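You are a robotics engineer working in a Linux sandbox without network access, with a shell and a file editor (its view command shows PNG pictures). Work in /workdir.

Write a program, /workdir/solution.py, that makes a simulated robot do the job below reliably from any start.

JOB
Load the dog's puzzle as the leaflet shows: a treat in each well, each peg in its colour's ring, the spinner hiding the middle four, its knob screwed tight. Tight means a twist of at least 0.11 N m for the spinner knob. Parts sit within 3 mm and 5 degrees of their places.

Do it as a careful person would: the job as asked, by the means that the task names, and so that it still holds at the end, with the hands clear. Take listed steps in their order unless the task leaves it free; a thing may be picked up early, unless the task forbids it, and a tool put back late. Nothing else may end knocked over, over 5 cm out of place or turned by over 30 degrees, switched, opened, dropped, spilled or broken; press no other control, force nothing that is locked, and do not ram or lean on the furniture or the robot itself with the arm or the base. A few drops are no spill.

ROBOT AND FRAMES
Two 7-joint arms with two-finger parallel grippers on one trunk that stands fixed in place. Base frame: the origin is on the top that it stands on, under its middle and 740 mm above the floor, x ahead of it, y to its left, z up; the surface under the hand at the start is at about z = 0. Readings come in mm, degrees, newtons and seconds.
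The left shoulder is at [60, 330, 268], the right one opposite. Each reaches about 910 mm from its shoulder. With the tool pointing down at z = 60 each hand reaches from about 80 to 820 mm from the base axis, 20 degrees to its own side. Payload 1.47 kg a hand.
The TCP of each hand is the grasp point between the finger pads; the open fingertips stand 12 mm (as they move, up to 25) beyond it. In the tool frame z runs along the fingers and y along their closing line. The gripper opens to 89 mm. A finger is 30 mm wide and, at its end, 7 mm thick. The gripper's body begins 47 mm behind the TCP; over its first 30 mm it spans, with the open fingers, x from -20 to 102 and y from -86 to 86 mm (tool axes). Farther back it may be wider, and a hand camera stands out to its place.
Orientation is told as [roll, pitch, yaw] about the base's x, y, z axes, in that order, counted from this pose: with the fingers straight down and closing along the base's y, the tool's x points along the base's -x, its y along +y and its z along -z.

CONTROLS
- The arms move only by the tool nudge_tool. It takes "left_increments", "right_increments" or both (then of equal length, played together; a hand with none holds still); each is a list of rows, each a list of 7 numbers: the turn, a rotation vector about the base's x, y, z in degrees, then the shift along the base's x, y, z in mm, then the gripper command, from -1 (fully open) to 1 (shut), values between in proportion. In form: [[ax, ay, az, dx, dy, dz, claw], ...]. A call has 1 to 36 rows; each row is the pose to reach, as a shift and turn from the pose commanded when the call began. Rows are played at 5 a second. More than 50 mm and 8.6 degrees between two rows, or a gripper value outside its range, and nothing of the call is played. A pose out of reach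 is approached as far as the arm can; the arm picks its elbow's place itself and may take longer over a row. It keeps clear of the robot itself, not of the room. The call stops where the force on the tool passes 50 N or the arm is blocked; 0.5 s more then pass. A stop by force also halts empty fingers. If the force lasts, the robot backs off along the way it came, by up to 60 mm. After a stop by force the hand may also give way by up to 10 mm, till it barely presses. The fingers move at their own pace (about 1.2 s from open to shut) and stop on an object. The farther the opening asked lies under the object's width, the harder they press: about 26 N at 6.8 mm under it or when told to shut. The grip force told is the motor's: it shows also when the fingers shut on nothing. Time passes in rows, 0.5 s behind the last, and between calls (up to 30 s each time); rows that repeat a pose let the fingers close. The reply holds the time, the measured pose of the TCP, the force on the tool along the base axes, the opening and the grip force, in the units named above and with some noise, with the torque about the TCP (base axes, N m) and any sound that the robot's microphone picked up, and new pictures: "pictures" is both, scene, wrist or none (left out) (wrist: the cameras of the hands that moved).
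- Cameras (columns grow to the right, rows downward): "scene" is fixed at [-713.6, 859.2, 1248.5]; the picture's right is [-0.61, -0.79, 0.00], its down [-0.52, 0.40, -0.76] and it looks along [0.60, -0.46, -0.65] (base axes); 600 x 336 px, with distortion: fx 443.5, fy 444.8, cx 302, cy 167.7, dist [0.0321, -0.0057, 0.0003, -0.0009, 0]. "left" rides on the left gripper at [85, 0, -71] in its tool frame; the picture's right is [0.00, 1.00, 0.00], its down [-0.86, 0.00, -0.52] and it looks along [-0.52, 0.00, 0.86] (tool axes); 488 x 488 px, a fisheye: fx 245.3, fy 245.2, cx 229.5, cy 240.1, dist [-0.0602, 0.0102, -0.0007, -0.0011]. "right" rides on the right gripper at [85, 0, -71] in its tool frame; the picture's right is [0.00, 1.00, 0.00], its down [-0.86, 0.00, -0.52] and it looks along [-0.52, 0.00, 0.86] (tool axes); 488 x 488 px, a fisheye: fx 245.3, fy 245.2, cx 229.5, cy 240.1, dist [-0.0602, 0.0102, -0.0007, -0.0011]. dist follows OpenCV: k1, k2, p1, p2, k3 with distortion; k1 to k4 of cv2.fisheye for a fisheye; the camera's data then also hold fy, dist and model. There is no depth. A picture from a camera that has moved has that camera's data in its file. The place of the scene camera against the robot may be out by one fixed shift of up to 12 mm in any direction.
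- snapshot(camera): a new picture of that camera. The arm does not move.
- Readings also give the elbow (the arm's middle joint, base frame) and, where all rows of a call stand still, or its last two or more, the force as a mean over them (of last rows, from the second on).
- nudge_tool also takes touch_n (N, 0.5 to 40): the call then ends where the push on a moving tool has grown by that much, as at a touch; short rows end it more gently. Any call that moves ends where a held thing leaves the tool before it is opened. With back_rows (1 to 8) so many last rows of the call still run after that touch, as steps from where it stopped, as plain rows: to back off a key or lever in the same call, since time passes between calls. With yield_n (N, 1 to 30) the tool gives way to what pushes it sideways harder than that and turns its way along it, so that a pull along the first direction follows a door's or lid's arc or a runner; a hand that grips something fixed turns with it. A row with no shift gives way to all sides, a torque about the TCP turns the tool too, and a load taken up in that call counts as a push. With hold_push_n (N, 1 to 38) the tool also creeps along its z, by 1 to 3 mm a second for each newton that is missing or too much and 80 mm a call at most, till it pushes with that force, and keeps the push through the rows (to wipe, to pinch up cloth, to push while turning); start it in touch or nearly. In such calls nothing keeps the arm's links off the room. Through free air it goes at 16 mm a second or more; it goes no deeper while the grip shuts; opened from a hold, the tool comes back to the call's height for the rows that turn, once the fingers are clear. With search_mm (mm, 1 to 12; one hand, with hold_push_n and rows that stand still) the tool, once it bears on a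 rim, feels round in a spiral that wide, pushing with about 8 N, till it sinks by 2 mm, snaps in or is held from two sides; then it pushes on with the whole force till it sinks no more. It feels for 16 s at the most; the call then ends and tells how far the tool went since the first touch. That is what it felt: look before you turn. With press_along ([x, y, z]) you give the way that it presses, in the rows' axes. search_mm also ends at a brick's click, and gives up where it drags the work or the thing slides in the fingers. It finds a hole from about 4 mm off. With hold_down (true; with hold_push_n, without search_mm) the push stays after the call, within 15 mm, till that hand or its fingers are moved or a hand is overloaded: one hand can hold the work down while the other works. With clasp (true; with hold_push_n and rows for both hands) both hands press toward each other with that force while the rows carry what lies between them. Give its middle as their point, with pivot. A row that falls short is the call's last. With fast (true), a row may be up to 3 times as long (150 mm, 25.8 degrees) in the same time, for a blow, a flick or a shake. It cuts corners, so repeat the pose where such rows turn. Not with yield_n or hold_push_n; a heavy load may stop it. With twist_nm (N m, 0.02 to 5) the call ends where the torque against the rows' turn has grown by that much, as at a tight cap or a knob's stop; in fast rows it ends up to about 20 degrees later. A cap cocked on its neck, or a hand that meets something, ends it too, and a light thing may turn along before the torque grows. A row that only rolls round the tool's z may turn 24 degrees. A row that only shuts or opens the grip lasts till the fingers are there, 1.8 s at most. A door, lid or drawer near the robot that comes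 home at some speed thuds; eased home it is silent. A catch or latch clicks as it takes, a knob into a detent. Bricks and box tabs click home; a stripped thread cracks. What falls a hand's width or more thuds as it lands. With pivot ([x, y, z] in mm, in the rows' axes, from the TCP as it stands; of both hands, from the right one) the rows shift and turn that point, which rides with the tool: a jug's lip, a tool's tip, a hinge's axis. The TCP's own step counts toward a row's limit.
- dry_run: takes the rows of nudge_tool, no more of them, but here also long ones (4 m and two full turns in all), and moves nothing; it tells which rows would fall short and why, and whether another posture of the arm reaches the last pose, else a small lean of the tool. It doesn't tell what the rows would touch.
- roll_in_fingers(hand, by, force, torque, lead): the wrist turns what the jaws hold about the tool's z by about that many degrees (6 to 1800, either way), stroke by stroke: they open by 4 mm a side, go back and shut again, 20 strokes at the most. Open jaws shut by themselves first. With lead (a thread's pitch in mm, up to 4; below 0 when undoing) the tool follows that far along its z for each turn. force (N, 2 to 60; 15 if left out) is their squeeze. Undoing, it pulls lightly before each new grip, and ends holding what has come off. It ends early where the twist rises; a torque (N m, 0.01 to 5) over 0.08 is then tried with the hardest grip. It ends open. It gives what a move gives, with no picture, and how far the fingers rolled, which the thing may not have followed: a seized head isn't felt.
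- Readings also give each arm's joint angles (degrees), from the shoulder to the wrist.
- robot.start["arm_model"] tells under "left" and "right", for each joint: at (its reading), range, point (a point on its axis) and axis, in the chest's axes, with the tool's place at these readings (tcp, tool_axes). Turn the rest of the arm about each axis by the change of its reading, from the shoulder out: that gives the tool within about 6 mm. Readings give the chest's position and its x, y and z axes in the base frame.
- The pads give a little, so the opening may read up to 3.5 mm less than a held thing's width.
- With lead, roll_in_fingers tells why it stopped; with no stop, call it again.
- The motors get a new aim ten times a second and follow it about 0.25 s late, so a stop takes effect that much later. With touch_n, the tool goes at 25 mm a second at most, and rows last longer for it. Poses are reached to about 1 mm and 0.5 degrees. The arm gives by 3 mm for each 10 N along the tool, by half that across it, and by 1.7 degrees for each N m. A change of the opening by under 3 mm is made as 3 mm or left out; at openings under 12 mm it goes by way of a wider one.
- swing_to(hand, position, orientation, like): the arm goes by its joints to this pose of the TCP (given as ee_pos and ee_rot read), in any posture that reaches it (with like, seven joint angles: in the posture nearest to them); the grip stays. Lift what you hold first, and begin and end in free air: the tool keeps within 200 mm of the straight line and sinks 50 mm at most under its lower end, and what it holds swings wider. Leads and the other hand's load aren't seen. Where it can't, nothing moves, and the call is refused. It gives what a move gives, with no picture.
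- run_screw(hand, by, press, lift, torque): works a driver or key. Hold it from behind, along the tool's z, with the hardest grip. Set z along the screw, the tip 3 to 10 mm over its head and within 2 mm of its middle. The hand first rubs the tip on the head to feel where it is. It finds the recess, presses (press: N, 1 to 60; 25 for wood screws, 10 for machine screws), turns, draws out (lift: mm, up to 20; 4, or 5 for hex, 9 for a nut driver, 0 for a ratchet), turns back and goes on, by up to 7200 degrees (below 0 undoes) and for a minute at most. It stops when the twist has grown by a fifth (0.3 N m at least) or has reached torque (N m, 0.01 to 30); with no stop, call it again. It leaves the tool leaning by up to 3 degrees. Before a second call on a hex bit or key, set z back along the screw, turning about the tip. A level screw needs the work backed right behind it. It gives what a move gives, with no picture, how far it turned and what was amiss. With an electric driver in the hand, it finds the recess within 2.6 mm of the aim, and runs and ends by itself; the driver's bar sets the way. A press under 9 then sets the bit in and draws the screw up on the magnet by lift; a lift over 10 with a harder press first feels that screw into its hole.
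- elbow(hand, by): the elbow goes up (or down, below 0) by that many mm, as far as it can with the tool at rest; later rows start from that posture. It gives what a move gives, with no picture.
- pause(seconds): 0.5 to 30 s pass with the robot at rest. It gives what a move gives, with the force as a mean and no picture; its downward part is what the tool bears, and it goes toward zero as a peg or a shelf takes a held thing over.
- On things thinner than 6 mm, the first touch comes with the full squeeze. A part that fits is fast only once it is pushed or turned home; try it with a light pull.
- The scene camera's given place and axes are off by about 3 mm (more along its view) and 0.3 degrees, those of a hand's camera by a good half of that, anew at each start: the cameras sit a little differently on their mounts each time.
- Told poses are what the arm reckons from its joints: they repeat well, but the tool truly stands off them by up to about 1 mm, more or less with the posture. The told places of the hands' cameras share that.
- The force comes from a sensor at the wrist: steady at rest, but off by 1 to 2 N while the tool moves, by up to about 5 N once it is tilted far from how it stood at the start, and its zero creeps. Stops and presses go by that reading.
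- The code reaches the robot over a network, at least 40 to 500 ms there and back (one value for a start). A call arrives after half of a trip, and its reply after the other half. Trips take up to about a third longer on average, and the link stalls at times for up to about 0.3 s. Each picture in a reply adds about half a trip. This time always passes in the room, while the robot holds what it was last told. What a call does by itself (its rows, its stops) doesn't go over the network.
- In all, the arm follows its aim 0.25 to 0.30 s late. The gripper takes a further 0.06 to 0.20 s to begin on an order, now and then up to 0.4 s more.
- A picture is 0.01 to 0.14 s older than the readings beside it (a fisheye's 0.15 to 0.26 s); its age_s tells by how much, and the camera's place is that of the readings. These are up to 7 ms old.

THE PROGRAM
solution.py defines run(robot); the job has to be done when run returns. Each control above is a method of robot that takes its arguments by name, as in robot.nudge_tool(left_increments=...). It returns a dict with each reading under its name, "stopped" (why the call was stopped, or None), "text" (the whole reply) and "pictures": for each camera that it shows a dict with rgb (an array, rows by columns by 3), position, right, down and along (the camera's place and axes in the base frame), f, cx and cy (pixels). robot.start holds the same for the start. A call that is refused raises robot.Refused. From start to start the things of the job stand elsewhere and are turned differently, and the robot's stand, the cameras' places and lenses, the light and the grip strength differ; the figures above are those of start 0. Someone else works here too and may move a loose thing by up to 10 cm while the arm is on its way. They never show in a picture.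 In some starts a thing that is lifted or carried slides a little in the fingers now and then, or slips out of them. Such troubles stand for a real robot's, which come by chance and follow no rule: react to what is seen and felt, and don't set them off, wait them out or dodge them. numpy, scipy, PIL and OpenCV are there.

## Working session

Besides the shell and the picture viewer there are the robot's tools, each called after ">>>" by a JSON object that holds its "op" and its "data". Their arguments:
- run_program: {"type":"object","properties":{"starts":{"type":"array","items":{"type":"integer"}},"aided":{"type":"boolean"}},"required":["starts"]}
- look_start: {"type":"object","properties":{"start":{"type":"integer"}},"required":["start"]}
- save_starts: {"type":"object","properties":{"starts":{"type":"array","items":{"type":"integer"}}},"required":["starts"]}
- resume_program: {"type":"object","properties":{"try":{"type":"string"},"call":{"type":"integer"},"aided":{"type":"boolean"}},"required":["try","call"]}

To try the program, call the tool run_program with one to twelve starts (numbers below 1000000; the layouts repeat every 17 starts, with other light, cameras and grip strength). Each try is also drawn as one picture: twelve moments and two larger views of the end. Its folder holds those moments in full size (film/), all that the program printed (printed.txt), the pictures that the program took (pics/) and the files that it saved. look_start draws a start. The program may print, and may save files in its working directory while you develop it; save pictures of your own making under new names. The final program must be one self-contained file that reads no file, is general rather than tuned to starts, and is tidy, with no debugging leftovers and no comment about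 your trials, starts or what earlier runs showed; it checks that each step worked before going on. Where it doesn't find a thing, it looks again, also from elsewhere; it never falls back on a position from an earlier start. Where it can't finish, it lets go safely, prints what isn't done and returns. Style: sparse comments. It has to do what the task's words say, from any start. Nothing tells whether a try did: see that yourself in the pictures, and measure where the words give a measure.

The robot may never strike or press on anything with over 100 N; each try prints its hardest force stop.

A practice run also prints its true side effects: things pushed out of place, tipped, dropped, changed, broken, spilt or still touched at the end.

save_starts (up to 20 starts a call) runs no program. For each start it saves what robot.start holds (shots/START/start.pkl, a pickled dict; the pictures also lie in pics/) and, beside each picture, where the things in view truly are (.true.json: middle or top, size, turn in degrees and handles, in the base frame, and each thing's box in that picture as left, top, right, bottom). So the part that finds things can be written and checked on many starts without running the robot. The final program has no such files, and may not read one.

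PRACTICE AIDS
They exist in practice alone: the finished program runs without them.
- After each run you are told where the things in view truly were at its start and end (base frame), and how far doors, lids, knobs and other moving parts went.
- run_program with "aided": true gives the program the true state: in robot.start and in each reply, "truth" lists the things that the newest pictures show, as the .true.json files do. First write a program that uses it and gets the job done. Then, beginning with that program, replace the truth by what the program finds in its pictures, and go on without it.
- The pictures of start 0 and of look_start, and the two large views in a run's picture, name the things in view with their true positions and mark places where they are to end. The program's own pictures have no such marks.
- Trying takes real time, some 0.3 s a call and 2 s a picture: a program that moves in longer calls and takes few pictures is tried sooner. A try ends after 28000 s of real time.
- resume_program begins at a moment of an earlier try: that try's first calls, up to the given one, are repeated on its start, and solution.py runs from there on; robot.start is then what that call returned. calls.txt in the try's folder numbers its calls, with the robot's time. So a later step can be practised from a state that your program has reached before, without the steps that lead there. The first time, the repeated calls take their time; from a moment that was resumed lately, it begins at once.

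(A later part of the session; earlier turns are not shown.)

>>> {"op": "run_program", "data": {"starts": [217,218,219,220,221,222,223,224,225,226,227,228]}}

```text
start 217: the program ran to its end; ended at 636 s after 496 calls; force stops 0; side effects: none; picture: runs/059_start217/film.png
truly, at the start (base frame, mm): dog puzzle board middle [275.0, -14.0, 39.0], turned -93.0 degrees; dog treat middle [214.0, 414.0, 12.0], turned -81.0 degrees; dog treat middle [218.0, 359.0, 12.0], turned -81.0 degrees; dog treat middle [231.0, 302.0, 12.0], turned -81.0 degrees; dog treat middle [236.0, 243.0, 12.0], turned -81.0 degrees; dog treat middle [271.0, 421.0, 12.0], turned -81.0 degrees; dog treat middle [276.0, 366.0, 12.0], turned -81.0 degrees; dog treat middle [288.0, 312.0, 12.0], turned -81.0 degrees; dog treat middle [294.0, 254.0, 12.0], turned -81.0 degrees; puzzle peg middle [300.0, -352.0, 26.0], turned 140.0 degrees; puzzle peg middle [142.0, -223.0, 26.0], turned 21.0 degrees; puzzle peg middle [487.0, -87.0, 26.0], turned -72.0 degrees; puzzle peg middle [486.0, 10.0, 26.0], turned 176.0 degrees; clover spinner middle [493.0, 381.0, 14.0], turned 73.0 degrees; spinner knob middle [422.0, -243.0, 10.0], turned 24.0 degrees; treat tin middle [254.0, 333.0, 5.0], turned -81.0 degrees
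truly, at the end (base frame, mm): dog puzzle board middle [275.0, -14.0, 39.0], turned -93.0 degrees; dog treat middle [321.0, -129.0, 16.0], turned 32.0 degrees; puzzle peg middle [300.0, -352.0, 26.0], turned 140.0 degrees; puzzle peg middle [142.0, -223.0, 26.0], turned 21.0 degrees; puzzle peg middle [229.0, 101.0, 52.0], turned 139.0 degrees; puzzle peg middle [217.0, -124.0, 52.0], turned -78.0 degrees; clover spinner middle [275.0, -14.0, 50.0], turned -3.0 degrees; spinner knob middle [275.0, -14.0, 75.0], turned 83.0 degrees; can of pet food middle [705.0, -505.0, 55.0], turned -115.0 degrees
Retrying: not where it was
Retrying: out of reach
Retrying: out of reach
Retrying: out of reach
Retrying: out of reach
Retrying: out of reach
Retrying: out of reach
Retrying: out of reach
Retrying: out of reach
Not done: the yellow peg, the red peg, the turn of the spinner

start 218: the program ran to its end; ended at 744 s after 379 calls; force stops 0; side effects: none; picture: runs/059_start218/film.png
truly, at the start (base frame, mm): dog puzzle board middle [313.0, 28.0, 39.0], turned -17.0 degrees; dog treat middle [249.0, 465.0, 12.0], turned -101.0 degrees; dog treat middle [235.0, 412.0, 12.0], turned -101.0 degrees; dog treat middle [228.0, 354.0, 12.0], turned -101.0 degrees; dog treat middle [213.0, 297.0, 12.0], turned -101.0 degrees; dog treat middle [306.0, 452.0, 12.0], turned -101.0 degrees; dog treat middle [292.0, 399.0, 12.0], turned -101.0 degrees; dog treat middle [284.0, 344.0, 12.0], turned -101.0 degrees; dog treat middle [271.0, 288.0, 12.0], turned -101.0 degrees; puzzle peg middle [457.0, -229.0, 26.0], turned -85.0 degrees; puzzle peg middle [180.0, -193.0, 26.0], turned -146.0 degrees; puzzle peg middle [305.0, -248.0, 26.0], turned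 -153.0 degrees; puzzle peg middle [88.0, -235.0, 26.0], turned 124.0 degrees; clover spinner middle [461.0, 405.0, 14.0], turned 114.0 degrees; spinner knob middle [282.0, -394.0, 10.0], turned 95.0 degrees; leaflet middle [632.0, -53.0, 133.0], turned -85.0 degrees
truly, at the end (base frame, mm): dog puzzle board middle [310.0, 26.0, 39.0], turned -18.0 degrees; dog treat middle [433.0, 39.0, 16.0], turned 87.0 degrees; dog treat middle [188.0, 10.0, 16.0], turned -113.0 degrees; dog treat middle [218.0, 109.0, 16.0], turned -170.0 degrees; puzzle peg middle [218.0, 110.0, 52.0], turned 102.0 degrees; puzzle peg middle [433.0, 41.0, 52.0], turned 5.0 degrees; puzzle peg middle [187.0, 11.0, 52.0], turned 128.0 degrees; puzzle peg middle [402.0, -58.0, 52.0], turned 159.0 degrees; clover spinner middle [310.0, 26.0, 50.0], turned 73.0 degrees; spinner knob middle [310.0, 26.0, 75.0], turned 154.0 degrees; treat tin middle [260.0, 376.0, 5.0], turned -101.0 degrees; can of pet food middle [705.0, -505.0, 55.0], turned -115.0 degrees
The puzzle is loaded.

start 219: the program ran to its end; ended at 664 s after 362 calls; force stops 0; side effects: none; picture: runs/059_start219/film.png
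truly, at the start (base frame, mm): dog puzzle board middle [386.0, 58.0, 39.0], turned -14.0 degrees; dog treat middle [268.0, 443.0, 12.0], turned -110.0 degrees; dog treat middle [245.0, 392.0, 12.0], turned -110.0 degrees; dog treat middle [230.0, 336.0, 12.0], turned -110.0 degrees; dog treat middle [206.0, 282.0, 12.0], turned -110.0 degrees; dog treat middle [321.0, 422.0, 12.0], turned -110.0 degrees; dog treat middle [300.0, 371.0, 12.0], turned -110.0 degrees; dog treat middle [284.0, 318.0, 12.0], turned -110.0 degrees; dog treat middle [262.0, 264.0, 12.0], turned -110.0 degrees; puzzle peg middle [531.0, -308.0, 26.0], turned 81.0 degrees; puzzle peg middle [360.0, -177.0, 26.0], turned -35.0 degrees; puzzle peg middle [444.0, -189.0, 26.0], turned 44.0 degrees; puzzle peg middle [227.0, -234.0, 26.0], turned -60.0 degrees; clover spinner middle [461.0, 280.0, 14.0], turned 17.0 degrees; spinner knob middle [492.0, -119.0, 10.0], turned 62.0 degrees; leaflet middle [689.0, 26.0, 133.0], turned -91.0 degrees
truly, at the end (base frame, mm): dog puzzle board middle [386.0, 58.0, 39.0], turned -14.0 degrees; dog treat middle [289.0, 136.0, 16.0], turned -163.0 degrees; puzzle peg middle [289.0, 135.0, 52.0], turned -103.0 degrees; puzzle peg middle [509.0, 82.0, 52.0], turned 176.0 degrees; puzzle peg middle [265.0, 34.0, 52.0], turned -137.0 degrees; puzzle peg middle [484.0, -19.0, 52.0], turned -145.0 degrees; clover spinner middle [386.0, 58.0, 50.0], turned -13.0 degrees; spinner knob middle [386.0, 58.0, 75.0], turned -170.0 degrees; treat tin middle [264.0, 353.0, 5.0], turned -110.0 degrees; can of pet food middle [705.0, -505.0, 55.0], turned -115.0 degrees
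The puzzle is loaded.

start 220: the program ran to its end; ended at 719 s after 351 calls; force stops 0; side effects: none; picture: runs/059_start220/film.png
truly, at the start (base frame, mm): dog puzzle board middle [280.0, 40.0, 39.0], turned 82.0 degrees; dog treat middle [257.0, 456.0, 12.0], turned -113.0 degrees; dog treat middle [232.0, 407.0, 12.0], turned -113.0 degrees; dog treat middle [213.0, 352.0, 12.0], turned -113.0 degrees; dog treat middle [186.0, 299.0, 12.0], turned -113.0 degrees; dog treat middle [310.0, 431.0, 12.0], turned -113.0 degrees; dog treat middle [285.0, 382.0, 12.0], turned -113.0 degrees; dog treat middle [266.0, 330.0, 12.0], turned -113.0 degrees; dog treat middle [241.0, 278.0, 12.0], turned -113.0 degrees; puzzle peg middle [419.0, -420.0, 26.0], turned -78.0 degrees; puzzle peg middle [491.0, -23.0, 26.0], turned -146.0 degrees; puzzle peg middle [461.0, -130.0, 26.0], turned 121.0 degrees; puzzle peg middle [344.0, -392.0, 26.0], turned 40.0 degrees; clover spinner middle [502.0, 360.0, 14.0], turned 120.0 degrees; spinner knob middle [361.0, -287.0, 10.0], turned 151.0 degrees; leaflet middle [656.0, 16.0, 133.0], turned -95.0 degrees
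truly, at the end (base frame, mm): dog puzzle board middle [280.0, 40.0, 39.0], turned 82.0 degrees; dog treat middle [212.0, -64.0, 16.0], turned -112.0 degrees; dog treat middle [348.0, 145.0, 16.0], turned 134.0 degrees; dog treat middle [244.0, 160.0, 16.0], turned -123.0 degrees; puzzle peg middle [213.0, -64.0, 52.0], turned 86.0 degrees; puzzle peg middle [245.0, 159.0, 52.0], turned 39.0 degrees; puzzle peg middle [316.0, -79.0, 52.0], turned 69.0 degrees; puzzle peg middle [347.0, 145.0, 52.0], turned 110.0 degrees; clover spinner middle [280.0, 40.0, 50.0], turned 82.0 degrees; spinner knob middle [280.0, 40.0, 75.0], turned -137.0 degrees; treat tin middle [249.0, 366.0, 5.0], turned -113.0 degrees; can of pet food middle [705.0, -505.0, 55.0], turned -115.0 degrees
The puzzle is loaded.

start 221: the program ran to its end; ended at 764 s after 393 calls; force stops 0; side effects: none; picture: runs/059_start221/film.png
truly, at the start (base frame, mm): dog puzzle board middle [252.0, 41.0, 39.0], turned -49.0 degrees; dog treat middle [284.0, 495.0, 12.0], turned -109.0 degrees; dog treat middle [262.0, 444.0, 12.0], turned -109.0 degrees; dog treat middle [247.0, 389.0, 12.0], turned -109.0 degrees; dog treat middle [224.0, 334.0, 12.0], turned -109.0 degrees; dog treat middle [338.0, 474.0, 12.0], turned -109.0 degrees; dog treat middle [317.0, 424.0, 12.0], turned -109.0 degrees; dog treat middle [301.0, 370.0, 12.0], turned -109.0 degrees; dog treat middle [280.0, 316.0, 12.0], turned -109.0 degrees; puzzle peg middle [464.0, -251.0, 26.0], turned 29.0 degrees; puzzle peg middle [452.0, -402.0, 26.0], turned 115.0 degrees; puzzle peg middle [484.0, -85.0, 26.0], turned -34.0 degrees; puzzle peg middle [278.0, -251.0, 26.0], turned 19.0 degrees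; clover spinner middle [599.0, 267.0, 14.0], turned -105.0 degrees; spinner knob middle [113.0, -229.0, 10.0], turned 98.0 degrees; fruit hopper middle [260.0, 975.0, 23.0], turned -90.0 degrees
truly, at the end (base frame, mm): dog puzzle board middle [252.0, 41.0, 39.0], turned -49.0 degrees; dog treat middle [139.0, 92.0, 16.0], turned -137.0 degrees; dog treat middle [218.0, 160.0, 16.0], turned -176.0 degrees; puzzle peg middle [217.0, 160.0, 52.0], turned 90.0 degrees; puzzle peg middle [365.0, -10.0, 52.0], turned 131.0 degrees; puzzle peg middle [139.0, 93.0, 52.0], turned -145.0 degrees; puzzle peg middle [287.0, -78.0, 52.0], turned -33.0 degrees; clover spinner middle [252.0, 40.0, 50.0], turned -139.0 degrees; spinner knob middle [252.0, 41.0, 75.0], turned -132.0 degrees; treat tin middle [281.0, 405.0, 5.0], turned -109.0 degrees; can of pet food middle [705.0, -505.0, 55.0], turned -115.0 degrees
Retrying: not where it was
The puzzle is loaded.

start 222: the program ran to its end; ended at 690 s after 374 calls; force stops 0; side effects: none; picture: runs/059_start222/film.png
truly, at the start (base frame, mm): dog puzzle board middle [268.0, -50.0, 39.0], turned -104.0 degrees; dog treat middle [178.0, 405.0, 12.0], turned -88.0 degrees; dog treat middle [176.0, 350.0, 12.0], turned -88.0 degrees; dog treat middle [182.0, 292.0, 12.0], turned -88.0 degrees; dog treat middle [180.0, 232.0, 12.0], turned -88.0 degrees; dog treat middle [236.0, 405.0, 12.0], turned -88.0 degrees; dog treat middle [234.0, 350.0, 12.0], turned -88.0 degrees; dog treat middle [239.0, 295.0, 12.0], turned -88.0 degrees; dog treat middle [239.0, 237.0, 12.0], turned -88.0 degrees; puzzle peg middle [213.0, -304.0, 26.0], turned -113.0 degrees; puzzle peg middle [481.0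, 39.0, 26.0], turned -64.0 degrees; puzzle peg middle [482.0, -107.0, 26.0], turned -99.0 degrees; puzzle peg middle [471.0, -217.0, 26.0], turned -150.0 degrees; clover spinner middle [407.0, 369.0, 14.0], turned -166.0 degrees; spinner knob middle [339.0, -306.0, 10.0], turned 97.0 degrees; leaflet middle [634.0, -15.0, 133.0], turned -90.0 degrees
truly, at the end (base frame, mm): dog puzzle board middle [268.0, -50.0, 39.0], turned -104.0 degrees; dog treat middle [190.0, -146.0, 16.0], turned -107.0 degrees; dog treat middle [246.0, 72.0, 16.0], turned -128.0 degrees; dog treat middle [347.0, 47.0, 16.0], turned 171.0 degrees; dog treat middle [291.0, -173.0, 16.0], turned 37.0 degrees; puzzle peg middle [346.0, 47.0, 52.0], turned 56.0 degrees; puzzle peg middle [291.0, -172.0, 52.0], turned 109.0 degrees; puzzle peg middle [245.0, 73.0, 52.0], turned 150.0 degrees; puzzle peg middle [190.0, -146.0, 52.0], turned 107.0 degrees; clover spinner middle [268.0, -50.0, 50.0], turned 166.0 degrees; spinner knob middle [268.0, -50.0, 75.0], turned -83.0 degrees; treat tin middle [208.0, 320.0, 5.0], turned -88.0 degrees; can of pet food middle [655.0, -555.0, 55.0], turned -115.0 degrees; dog lead middle [645.0, 476.0, 11.0], turned -75.0 degrees; can of pet food middle [685.0, -445.0, 55.0], turned -80.0 degrees
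Retrying: not where it was
The puzzle is loaded.

start 223: the program ran to its end; ended at 652 s after 337 calls; force stops 0; side effects: none; picture: runs/059_start223/film.png
truly, at the start (base frame, mm): dog puzzle board middle [234.0, -97.0, 39.0], turned 15.0 degrees; dog treat middle [202.0, 306.0, 12.0], turned -82.0 degrees; dog treat middle [205.0, 251.0, 12.0], turned -82.0 degrees; dog treat middle [217.0, 194.0, 12.0], turned -82.0 degrees; dog treat middle [221.0, 135.0, 12.0], turned -82.0 degrees; dog treat middle [259.0, 312.0, 12.0], turned -82.0 degrees; dog treat middle [263.0, 257.0, 12.0], turned -82.0 degrees; dog treat middle [273.0, 203.0, 12.0], turned -82.0 degrees; dog treat middle [279.0, 145.0, 12.0], turned -82.0 degrees; puzzle peg middle [533.0, -415.0, 26.0], turned 173.0 degrees; puzzle peg middle [267.0, -352.0, 26.0], turned -4.0 degrees; puzzle peg middle [450.0, -321.0, 26.0], turned 91.0 degrees; puzzle peg middle [487.0, -192.0, 26.0], turned -50.0 degrees; clover spinner middle [464.0, 210.0, 14.0], turned -131.0 degrees; spinner knob middle [199.0, -305.0, 10.0], turned 91.0 degrees; leaflet middle [686.0, -109.0, 133.0], turned -89.0 degrees
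truly, at the end (base frame, mm): dog puzzle board middle [234.0, -97.0, 39.0], turned 15.0 degrees; dog treat middle [332.0, -19.0, 16.0], turned 161.0 degrees; dog treat middle [139.0, -175.0, 16.0], turned 14.0 degrees; puzzle peg middle [112.0, -75.0, 52.0], turned 62.0 degrees; puzzle peg middle [331.0, -19.0, 52.0], turned 171.0 degrees; puzzle peg middle [138.0, -176.0, 52.0], turned 139.0 degrees; puzzle peg middle [357.0, -120.0, 52.0], turned -115.0 degrees; clover spinner middle [235.0, -98.0, 50.0], turned -166.0 degrees; spinner knob middle [234.0, -97.0, 75.0], turned -174.0 degrees; treat tin middle [240.0, 225.0, 5.0], turned -82.0 degrees; dog lead middle [695.0, 376.0, 11.0], turned -75.0 degrees; fruit hopper middle [260.0, 825.0, 23.0], turned -90.0 degrees
The puzzle is loaded.

start 224: the program ran to its end; ended at 707 s after 342 calls; force stops 0; side effects: none; picture: runs/059_start224/film.png
truly, at the start (base frame, mm): dog puzzle board middle [270.0, -77.0, 39.0], turned 16.0 degrees; dog treat middle [294.0, 360.0, 12.0], turned -92.0 degrees; dog treat middle [288.0, 305.0, 12.0], turned -92.0 degrees; dog treat middle [289.0, 247.0, 12.0], turned -92.0 degrees; dog treat middle [283.0, 188.0, 12.0], turned -92.0 degrees; dog treat middle [352.0, 356.0, 12.0], turned -92.0 degrees; dog treat middle [346.0, 301.0, 12.0], turned -92.0 degrees; dog treat middle [347.0, 245.0, 12.0], turned -92.0 degrees; dog treat middle [342.0, 187.0, 12.0], turned -92.0 degrees; puzzle peg middle [450.0, -262.0, 26.0], turned 14.0 degrees; puzzle peg middle [526.0, -256.0, 26.0], turned 127.0 degrees; puzzle peg middle [363.0, -270.0, 26.0], turned 96.0 degrees; puzzle peg middle [225.0, -348.0, 26.0], turned 124.0 degrees; clover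 spinner middle [487.0, 225.0, 14.0], turned -169.0 degrees; spinner knob middle [465.0, -328.0, 10.0], turned -70.0 degrees; treat tin middle [317.0, 273.0, 5.0], turned -92.0 degrees
truly, at the end (base frame, mm): dog puzzle board middle [270.0, -77.0, 39.0], turned 16.0 degrees; dog treat middle [148.0, -59.0, 16.0], turned 126.0 degrees; dog treat middle [365.0, 4.0, 16.0], turned 105.0 degrees; dog treat middle [393.0, -96.0, 16.0], turned -51.0 degrees; dog treat middle [177.0, -157.0, 16.0], turned 68.0 degrees; puzzle peg middle [148.0, -57.0, 52.0], turned -143.0 degrees; puzzle peg middle [365.0, 5.0, 52.0], turned -85.0 degrees; puzzle peg middle [176.0, -159.0, 52.0], turned 1.0 degrees; puzzle peg middle [393.0, -96.0, 52.0], turned -81.0 degrees; clover spinner middle [271.0, -77.0, 50.0], turned 106.0 degrees; spinner knob middle [270.0, -77.0, 75.0], turned 32.0 degrees; treat tin middle [317.0, 273.0, 5.0], turned -92.0 degrees; dog lead middle [695.0, 426.0, 11.0], turned -75.0 degrees
The puzzle is loaded.

start 225: the program ran to its end; ended at 896 s after 458 calls; force stops 0; side effects: none; picture: runs/059_start225/film.png
truly, at the start (base frame, mm): dog puzzle board middle [337.0, -26.0, 39.0], turned 171.0 degrees; dog treat middle [256.0, 381.0, 12.0], turned -84.0 degrees; dog treat middle [258.0, 326.0, 12.0], turned -84.0 degrees; dog treat middle [267.0, 268.0, 12.0], turned -84.0 degrees; dog treat middle [270.0, 209.0, 12.0], turned -84.0 degrees; dog treat middle [314.0, 385.0, 12.0], turned -84.0 degrees; dog treat middle [316.0, 330.0, 12.0], turned -84.0 degrees; dog treat middle [325.0, 275.0, 12.0], turned -84.0 degrees; dog treat middle [328.0, 217.0, 12.0], turned -84.0 degrees; puzzle peg middle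 [544.0, -378.0, 26.0], turned -70.0 degrees; puzzle peg middle [323.0, -206.0, 26.0], turned 96.0 degrees; puzzle peg middle [211.0, -295.0, 26.0], turned 80.0 degrees; puzzle peg middle [451.0, -285.0, 26.0], turned -73.0 degrees; clover spinner middle [495.0, 288.0, 14.0], turned -132.0 degrees; spinner knob middle [321.0, -405.0, 10.0], turned 19.0 degrees; treat tin middle [292.0, 298.0, 5.0], turned -84.0 degrees
truly, at the end (base frame, mm): dog puzzle board middle [337.0, -26.0, 39.0], turned 171.0 degrees; dog treat middle [235.0, 44.0, 16.0], turned -113.0 degrees; dog treat middle [218.0, -58.0, 16.0], turned -35.0 degrees; puzzle peg middle [441.0, -95.0, 52.0], turned 98.0 degrees; puzzle peg middle [217.0, -58.0, 52.0], turned -29.0 degrees; puzzle peg middle [457.0, 8.0, 52.0], turned -118.0 degrees; puzzle peg middle [234.0, 44.0, 52.0], turned 68.0 degrees; clover spinner middle [337.0, -26.0, 50.0], turned 171.0 degrees; spinner knob middle [337.0, -26.0, 75.0], turned 79.0 degrees; treat tin middle [292.0, 298.0, 5.0], turned -84.0 degrees; dog lead middle [695.0, 426.0, 11.0], turned -75.0 degrees
Retrying: it is not in the fingers
Retrying: it is not in the fingers
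Retrying: it is not in the fingers
The puzzle is loaded.

start 226: the program ran to its end; ended at 699 s after 353 calls; force stops 0; side effects: none; picture: runs/059_start226/film.png
truly, at the start (base frame, mm): dog puzzle board middle [331.0, 81.0, 39.0], turned -5.0 degrees; dog treat middle [216.0, 467.0, 12.0], turned -77.0 degrees; dog treat middle [225.0, 412.0, 12.0], turned -77.0 degrees; dog treat middle [241.0, 356.0, 12.0], turned -77.0 degrees; dog treat middle [251.0, 298.0, 12.0], turned -77.0 degrees; dog treat middle [273.0, 478.0, 12.0], turned -77.0 degrees; dog treat middle [282.0, 423.0, 12.0], turned -77.0 degrees; dog treat middle [297.0, 370.0, 12.0], turned -77.0 degrees; dog treat middle [308.0, 313.0, 12.0], turned -77.0 degrees; puzzle peg middle [399.0, -355.0, 26.0], turned 53.0 degrees; puzzle peg middle [425.0, -123.0, 26.0], turned 133.0 degrees; puzzle peg middle [338.0, -100.0, 26.0], turned -146.0 degrees; puzzle peg middle [313.0, -298.0, 26.0], turned -120.0 degrees; clover spinner middle [472.0, 392.0, 14.0], turned 132.0 degrees; spinner knob middle [527.0, -155.0, 10.0], turned 127.0 degrees; leaflet middle [686.0, 1.0, 133.0], turned -90.0 degrees
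truly, at the end (base frame, mm): dog puzzle board middle [331.0, 81.0, 39.0], turned -5.0 degrees; dog treat middle [449.0, 122.0, 16.0], turned 114.0 degrees; dog treat middle [223.0, 141.0, 16.0], turned -125.0 degrees; dog treat middle [215.0, 39.0, 16.0], turned -72.0 degrees; puzzle peg middle [223.0, 142.0, 52.0], turned -92.0 degrees; puzzle peg middle [449.0, 123.0, 52.0], turned -48.0 degrees; puzzle peg middle [214.0, 39.0, 52.0], turned 92.0 degrees; puzzle peg middle [440.0, 19.0, 52.0], turned -114.0 degrees; clover spinner middle [332.0, 81.0, 50.0], turned 85.0 degrees; spinner knob middle [331.0, 81.0, 75.0], turned 162.0 degrees; treat tin middle [262.0, 389.0, 5.0], turned -77.0 degrees; can of pet food middle [705.0, -505.0, 55.0], turned -115.0 degrees
Retrying: not where it was
The puzzle is loaded.

start 227: the program ran to its end; ended at 816 s after 391 calls; force stops 0; side effects: none; picture: runs/059_start227/film.png
truly, at the start (base frame, mm): dog puzzle board middle [269.0, 19.0, 39.0], turned 80.0 degrees; dog treat middle [251.0, 483.0, 12.0], turned -105.0 degrees; dog treat middle [233.0, 430.0, 12.0], turned -105.0 degrees; dog treat middle [223.0, 373.0, 12.0], turned -105.0 degrees; dog treat middle [204.0, 317.0, 12.0], turned -105.0 degrees; dog treat middle [307.0, 466.0, 12.0], turned -105.0 degrees; dog treat middle [290.0, 414.0, 12.0], turned -105.0 degrees; dog treat middle [278.0, 360.0, 12.0], turned -105.0 degrees; dog treat middle [261.0, 304.0, 12.0], turned -105.0 degrees; puzzle peg middle [319.0, -372.0, 26.0], turned 144.0 degrees; puzzle peg middle [529.0, -209.0, 26.0], turned 116.0 degrees; puzzle peg middle [365.0, -229.0, 26.0], turned 111.0 degrees; puzzle peg middle [465.0, -79.0, 26.0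], turned 95.0 degrees; clover spinner middle [468.0, 369.0, 14.0], turned 69.0 degrees; spinner knob middle [389.0, -316.0, 10.0], turned -171.0 degrees; fruit hopper middle [260.0, 975.0, 23.0], turned -90.0 degrees
truly, at the end (base frame, mm): dog puzzle board middle [269.0, 18.0, 39.0], turned 80.0 degrees; dog treat middle [300.0, -102.0, 16.0], turned 8.0 degrees; puzzle peg middle [198.0, -84.0, 52.0], turned 115.0 degrees; puzzle peg middle [238.0, 139.0, 52.0], turned -39.0 degrees; puzzle peg middle [300.0, -102.0, 52.0], turned 67.0 degrees; puzzle peg middle [340.0, 120.0, 52.0], turned 141.0 degrees; clover spinner middle [269.0, 19.0, 50.0], turned -10.0 degrees; spinner knob middle [269.0, 18.0, 75.0], turned -90.0 degrees; treat tin middle [256.0, 393.0, 5.0], turned -105.0 degrees; can of pet food middle [705.0, -505.0, 55.0], turned -115.0 degrees
Retrying: it is not in the fingers
Retrying: not where it was
Retrying: it is not in the fingers
The puzzle is loaded.

start 228: the program ran to its end; ended at 665 s after 368 calls; force stops 0; side effects: none; picture: runs/059_start228/film.png
truly, at the start (base frame, mm): dog puzzle board middle [364.0, -245.0, 39.0], turned -20.0 degrees; dog treat middle [248.0, 157.0, 12.0], turned -119.0 degrees; dog treat middle [218.0, 111.0, 12.0], turned -119.0 degrees; dog treat middle [193.0, 59.0, 12.0], turned -119.0 degrees; dog treat middle [160.0, 9.0, 12.0], turned -119.0 degrees; dog treat middle [298.0, 127.0, 12.0], turned -119.0 degrees; dog treat middle [268.0, 81.0, 12.0], turned -119.0 degrees; dog treat middle [243.0, 32.0, 12.0], turned -119.0 degrees; dog treat middle [212.0, -18.0, 12.0], turned -119.0 degrees; puzzle peg middle [480.0, -439.0, 26.0], turned -158.0 degrees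; puzzle peg middle [131.0, -565.0, 26.0], turned -3.0 degrees; puzzle peg middle [329.0, -462.0, 26.0], turned -98.0 degrees; puzzle peg middle [241.0, -522.0, 26.0], turned -138.0 degrees; clover spinner middle [515.0, 71.0, 14.0], turned -133.0 degrees; spinner knob middle [231.0, -591.0, 10.0], turned -150.0 degrees; leaflet middle [674.0, -309.0, 133.0], turned -88.0 degrees
truly, at the end (base frame, mm): dog puzzle board middle [364.0, -245.0, 39.0], turned -20.0 degrees; dog treat middle [275.0, -158.0, 16.0], turned 2.0 degrees; dog treat middle [241.0, -255.0, 16.0], turned 63.0 degrees; dog treat middle [487.0, -233.0, 16.0], turned -165.0 degrees; puzzle peg middle [275.0, -158.0, 52.0], turned -55.0 degrees; puzzle peg middle [488.0, -235.0, 52.0], turned -51.0 degrees; puzzle peg middle [241.0, -255.0, 52.0], turned 160.0 degrees; puzzle peg middle [453.0, -332.0, 52.0], turned -91.0 degrees; clover spinner middle [364.0, -244.0, 50.0], turned -110.0 degrees; spinner knob middle [364.0, -245.0, 75.0], turned 13.0 degrees; fruit hopper middle [260.0, 675.0, 23.0], turned -90.0 degrees; juicer auger middle [395.0, 695.0, 38.0], turned -90.0 degrees; leaflet middle [674.0, -309.0, 133.0], turned -88.0 degrees; pulp pot middle [260.0, 793.0, 43.0], turned -90.0 degrees; fruit pusher middle [160.0, 775.0, 46.0], turned -90.0 degrees
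Retrying: not where it was
The puzzle is loaded.
```

```bash
cd /workdir; md5sum solution.py final_v12.py; cat runs/059_start217/printed.txt | tail -40; ls runs/059_start217; wc -l runs/059_start217/calls.txt
```

```text
03be3d34f65f587bbfdcb86ede97afdf  solution.py
03be3d34f65f587bbfdcb86ede97afdf  final_v12.py
Retrying: not where it was
Retrying: out of reach
Retrying: out of reach
Retrying: out of reach
Retrying: out of reach
Retrying: out of reach
Retrying: out of reach
Retrying: out of reach
Retrying: out of reach
Not done: the yellow peg, the red peg, the turn of the spinner
calls.txt
film
film.png
pics
printed.txt
solution.py
496 runs/059_start217/calls.txt
```

```bash
cd /workdir; cat src/b_arm.py
```

```text
# A stance is [x, y, z, yaw, tilt] of the TCP; a positive tilt leans the wrist toward the camera's side.
TRAVEL_Z = 145.0
FULL_OPENING = 89.0
FREE_RADIUS = 260.0
UPPER_ARM, FOREARM, HAND = 298.0, 351.0, 247.0
CAMERA_IN_TOOL = np.array([85.0, 0.0, -71.0])


class Trouble(Exception):
    """A step did not work."""


def tool_pose(stance):
    return pose_of(stance[:3], turn('yz', [-stance[4], stance[3]]) @ TOOL_DOWN)


def at_height(stance, z):
    return np.r_[stance[:2], z, stance[3:]]


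def line(a, b, step=40.0, swing=8.0):
    count = int(max(np.linalg.norm((b - a)[:3]) / step, np.linalg.norm((b - a)[3:]) / swing)) + 1
    return list(np.linspace(a, b, count + 1)[1:])


def gripper_spheres(opening):
    half, tip = opening / 2, fingertip(opening)
    pairs = [(11, half + 3.5, tip - 4, 4.5), (9, half + 6, tip - 22, 8), (6, half + 14, tip - 42, 14),
             (0, half + 24, -50, 18), (0, 25, -85, 38)]
    return np.array([(sx * x, sy * y, z, r) for x, y, z, r in pairs for sx, sy in SIGNS] +
                    [(-38, 0, -100, 17), (50, 0, -85, 16), (84, 0, -68, 20), (0, 0, -130, 42), (0, 0, -190, 48), (0, 0, -HAND, 50)])


class Arm:
    def __init__(self, robot, name):
        self.robot, self.name = robot, name
        self.side = 1 if name == 'left' else -1
        self.base = np.array([60.0, 330.0 * self.side])
        self.reply = robot.start
        self.aim = self.tool()
        self.asked_opening = FULL_OPENING
        self.mount, self.camera_shifts = np.zeros(6), []
        self.calibrated = self.parked = False

    def read(self, key):
        return np.array(self.reply[f'{self.name}_{key}'], float)

    def tool(self):
        return pose_of(self.read('ee_pos'), turn('xyz', self.read('ee_rot')) @ TOOL_DOWN)

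    def bearing(self, xy):
        return np.degrees(np.arctan2(xy[1] - self.base[1], xy[0] - self.base[0]))

    def yaw_for(self, xy, roll):
        """The yaw at which the wrist is rolled this far (0 to 360) from the camera facing the arm's own foot."""
        return self.bearing(xy) + self.side * roll

    def roll_of(self, stance):
        return self.side * (stance[3] - self.bearing(stance))

    def stance(self):
        yaw = np.degrees(np.arctan2(-self.aim[0, 1], self.aim[1, 1]))
        near = self.yaw_for(self.aim[:2, 3], self.read('joint angles')[6] + 180)
        return np.r_[self.aim[:3, 3], near + wrap(yaw - near), np.degrees(np.arcsin(-self.aim[2, 0]))]

    def wrist(self, stance):
        """About how far the wrist is from the shoulder at this stance, and how far the hand bends down from the forearm."""
        axis, outward = tool_pose(stance)[:3, 2], np.r_[heading(self.bearing(stance)), 0]
        across = outward - axis * (outward @ axis)
        span = stance[:3] - HAND * axis - 76 * across / np.linalg.norm(across) - np.r_[self.base, 268]
        reach = np.linalg.norm(span)
        cosine = (reach ** 2 + FOREARM ** 2 - UPPER_ARM ** 2) / (2 * reach * FOREARM)
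        forearm = np.arctan2(span[2], span @ outward) - np.arccos(np.clip(cosine, -1, 1))
        return reach, np.degrees(forearm - np.arctan2(axis[2], axis @ outward))

    def _rows(self, stances):
        claw = float(np.clip(1 - 2 * self.asked_opening / FULL_OPENING, -1, 1))
        return {f'{self.name}_increments': [
            [*Rotation.from_matrix(pose[:3, :3] @ self.aim[:3, :3].T).as_rotvec(degrees=True).tolist(),
             *(pose[:3, 3] - self.aim[:3, 3]).tolist(), claw] for pose in map(tool_pose, stances)]}

    def take(self, reply):
        self.reply, self.parked = reply, False
        self.aim = self.tool()

    def play(self, stances, **options):
        """Plays the stances; tells whether the last one was reached."""
        for i in range(0, len(stances), 36):
            chunk = stances[i:i + 36]
            self.take(self.robot.nudge_tool(**self._rows(chunk), **options))
            goal = tool_pose(chunk[-1])
            miss = np.r_[self.aim[:3, 3] - goal[:3, 3],
                         Rotation.from_matrix(self.aim[:3, :3] @ goal[:3, :3].T).as_rotvec(degrees=True)]
            if self.reply['stopped'] or np.linalg.norm(miss[:3]) > 4 or np.linalg.norm(miss[3:]) > 3:
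                return False
            # Rows count from the commanded pose, round which the reached one scatters.
            if np.linalg.norm(miss[:3]) < 1.5 and 'hold_push_n' not in options:
                self.aim = moved(goal, 0.25 * miss)
        return True

    def move(self, goal, step=40.0, **options):
        return self.play(line(self.stance(), np.array(goal, float), step), **options)

    def rise(self):
        stance = self.stance()
        return stance[2] > TRAVEL_Z - 5 or self.move(at_height(stance, TRAVEL_Z), 25)

    def grip(self, opening):
        self.asked_opening = opening
        self.play([self.stance()] * 3)
        return float(self.read('opening'))

    def view(self):
        picture = self.reply['pictures'].get(self.name) or self.robot.snapshot(camera=self.name)['pictures'][self.name]
        # The told place of the camera lies off the tool's readings by a steady shift.
        self.camera_shifts.append(picture['position'] - apply(self.tool(), CAMERA_IN_TOOL))
        picture = {**picture, 'position': picture['position'] - np.median(self.camera_shifts, 0)}
        return View(picture, self.mount, self.tool(), float(self.read('opening')))

    def route(self, goal):
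        """Stances up to travelling height, across, clear of the arm's own foot, and to above the goal."""
        start = self.stance()
        first, last = at_height(start, max(start[2], TRAVEL_Z)), at_height(goal, max(goal[2], TRAVEL_Z))
        if np.linalg.norm(last[:2] - first[:2]) < 25 and abs(last[3] - first[3]) < 25:
            return line(start, first) + line(first, last)

        def outward(stance):
            if apart(stance, self.base) >= FREE_RADIUS:
                return np.r_[stance[:4], max(stance[4], 0)]
            return np.r_[self.base + FREE_RADIUS * heading(self.bearing(stance)), stance[2:4], 0]
        a, b = outward(first), outward(last)
        across = line(a, b, 34, 6.5)
        for share, stance in zip(np.linspace(0, 1, len(across) + 1)[1:], across):
            stance[:2] = outward(stance)[:2]
            stance[3] = self.yaw_for(stance, self.roll_of(a) + share * (self.roll_of(b) - self.roll_of(a)))
        stops = [start, first, a, *across, last]
        return [s for p, q in zip(stops, stops[1:]) if np.abs(q - p).max() > 0.01 for s in line(p, q)] or [last]

    def can_reach(self, stances):
        picks = np.unique(np.linspace(0, len(stances) - 1, 30).round().astype(int))
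        try:
            return 'short' not in self.robot.dry_run(**self._rows([stances[i] for i in picks]))['text']
        except self.robot.Refused:
            return False

    def travel(self, goal):
        """Goes to above the goal."""
        path = self.route(goal)
        return self.play(path + [path[-1]])

    def overturned(self):
        """Tells whether the shoulder or the wrist has twisted over, which costs the arm much of its reach."""
        return np.abs(self.read('joint angles')[[2, 4]]).max() > 90

    def raise_elbow(self):
        if 45 < abs(self.read('joint angles')[2]) < 90 and apart(self.stance(), self.base) > 230 and self.rise():
            with contextlib.suppress(self.robot.Refused):
                self.take(self.robot.elbow(hand=self.name, by=300))

    def lookout(self, x, y, z=260.0):
        xy = np.array([x, y * self.side])
        return np.r_[xy, z, self.yaw_for(xy, max(20.0, -self.side * self.bearing(xy))), 0]

    def park(self):
        """Takes the hand out of the way, and the arm back to its usual posture."""
        if self.parked:
            return
        goal = self.lookout(320, 450)
        self.raise_elbow()
        self.travel(goal)
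        if self.overturned() and self.move(at_height(self.stance(), goal[2])):
            posture = [-self.side * self.bearing(goal), -40, 0, 140, 0, 80, self.roll_of(goal) - 180]
            with contextlib.suppress(self.robot.Refused):
                self.take(self.robot.swing_to(hand=self.name, position=goal[:3].tolist(), orientation=[0, 0, float(goal[3])],
                                              like=[float(angle) for angle in posture]))
        self.parked = np.linalg.norm(self.stance()[:3] - goal[:3]) < 5
```

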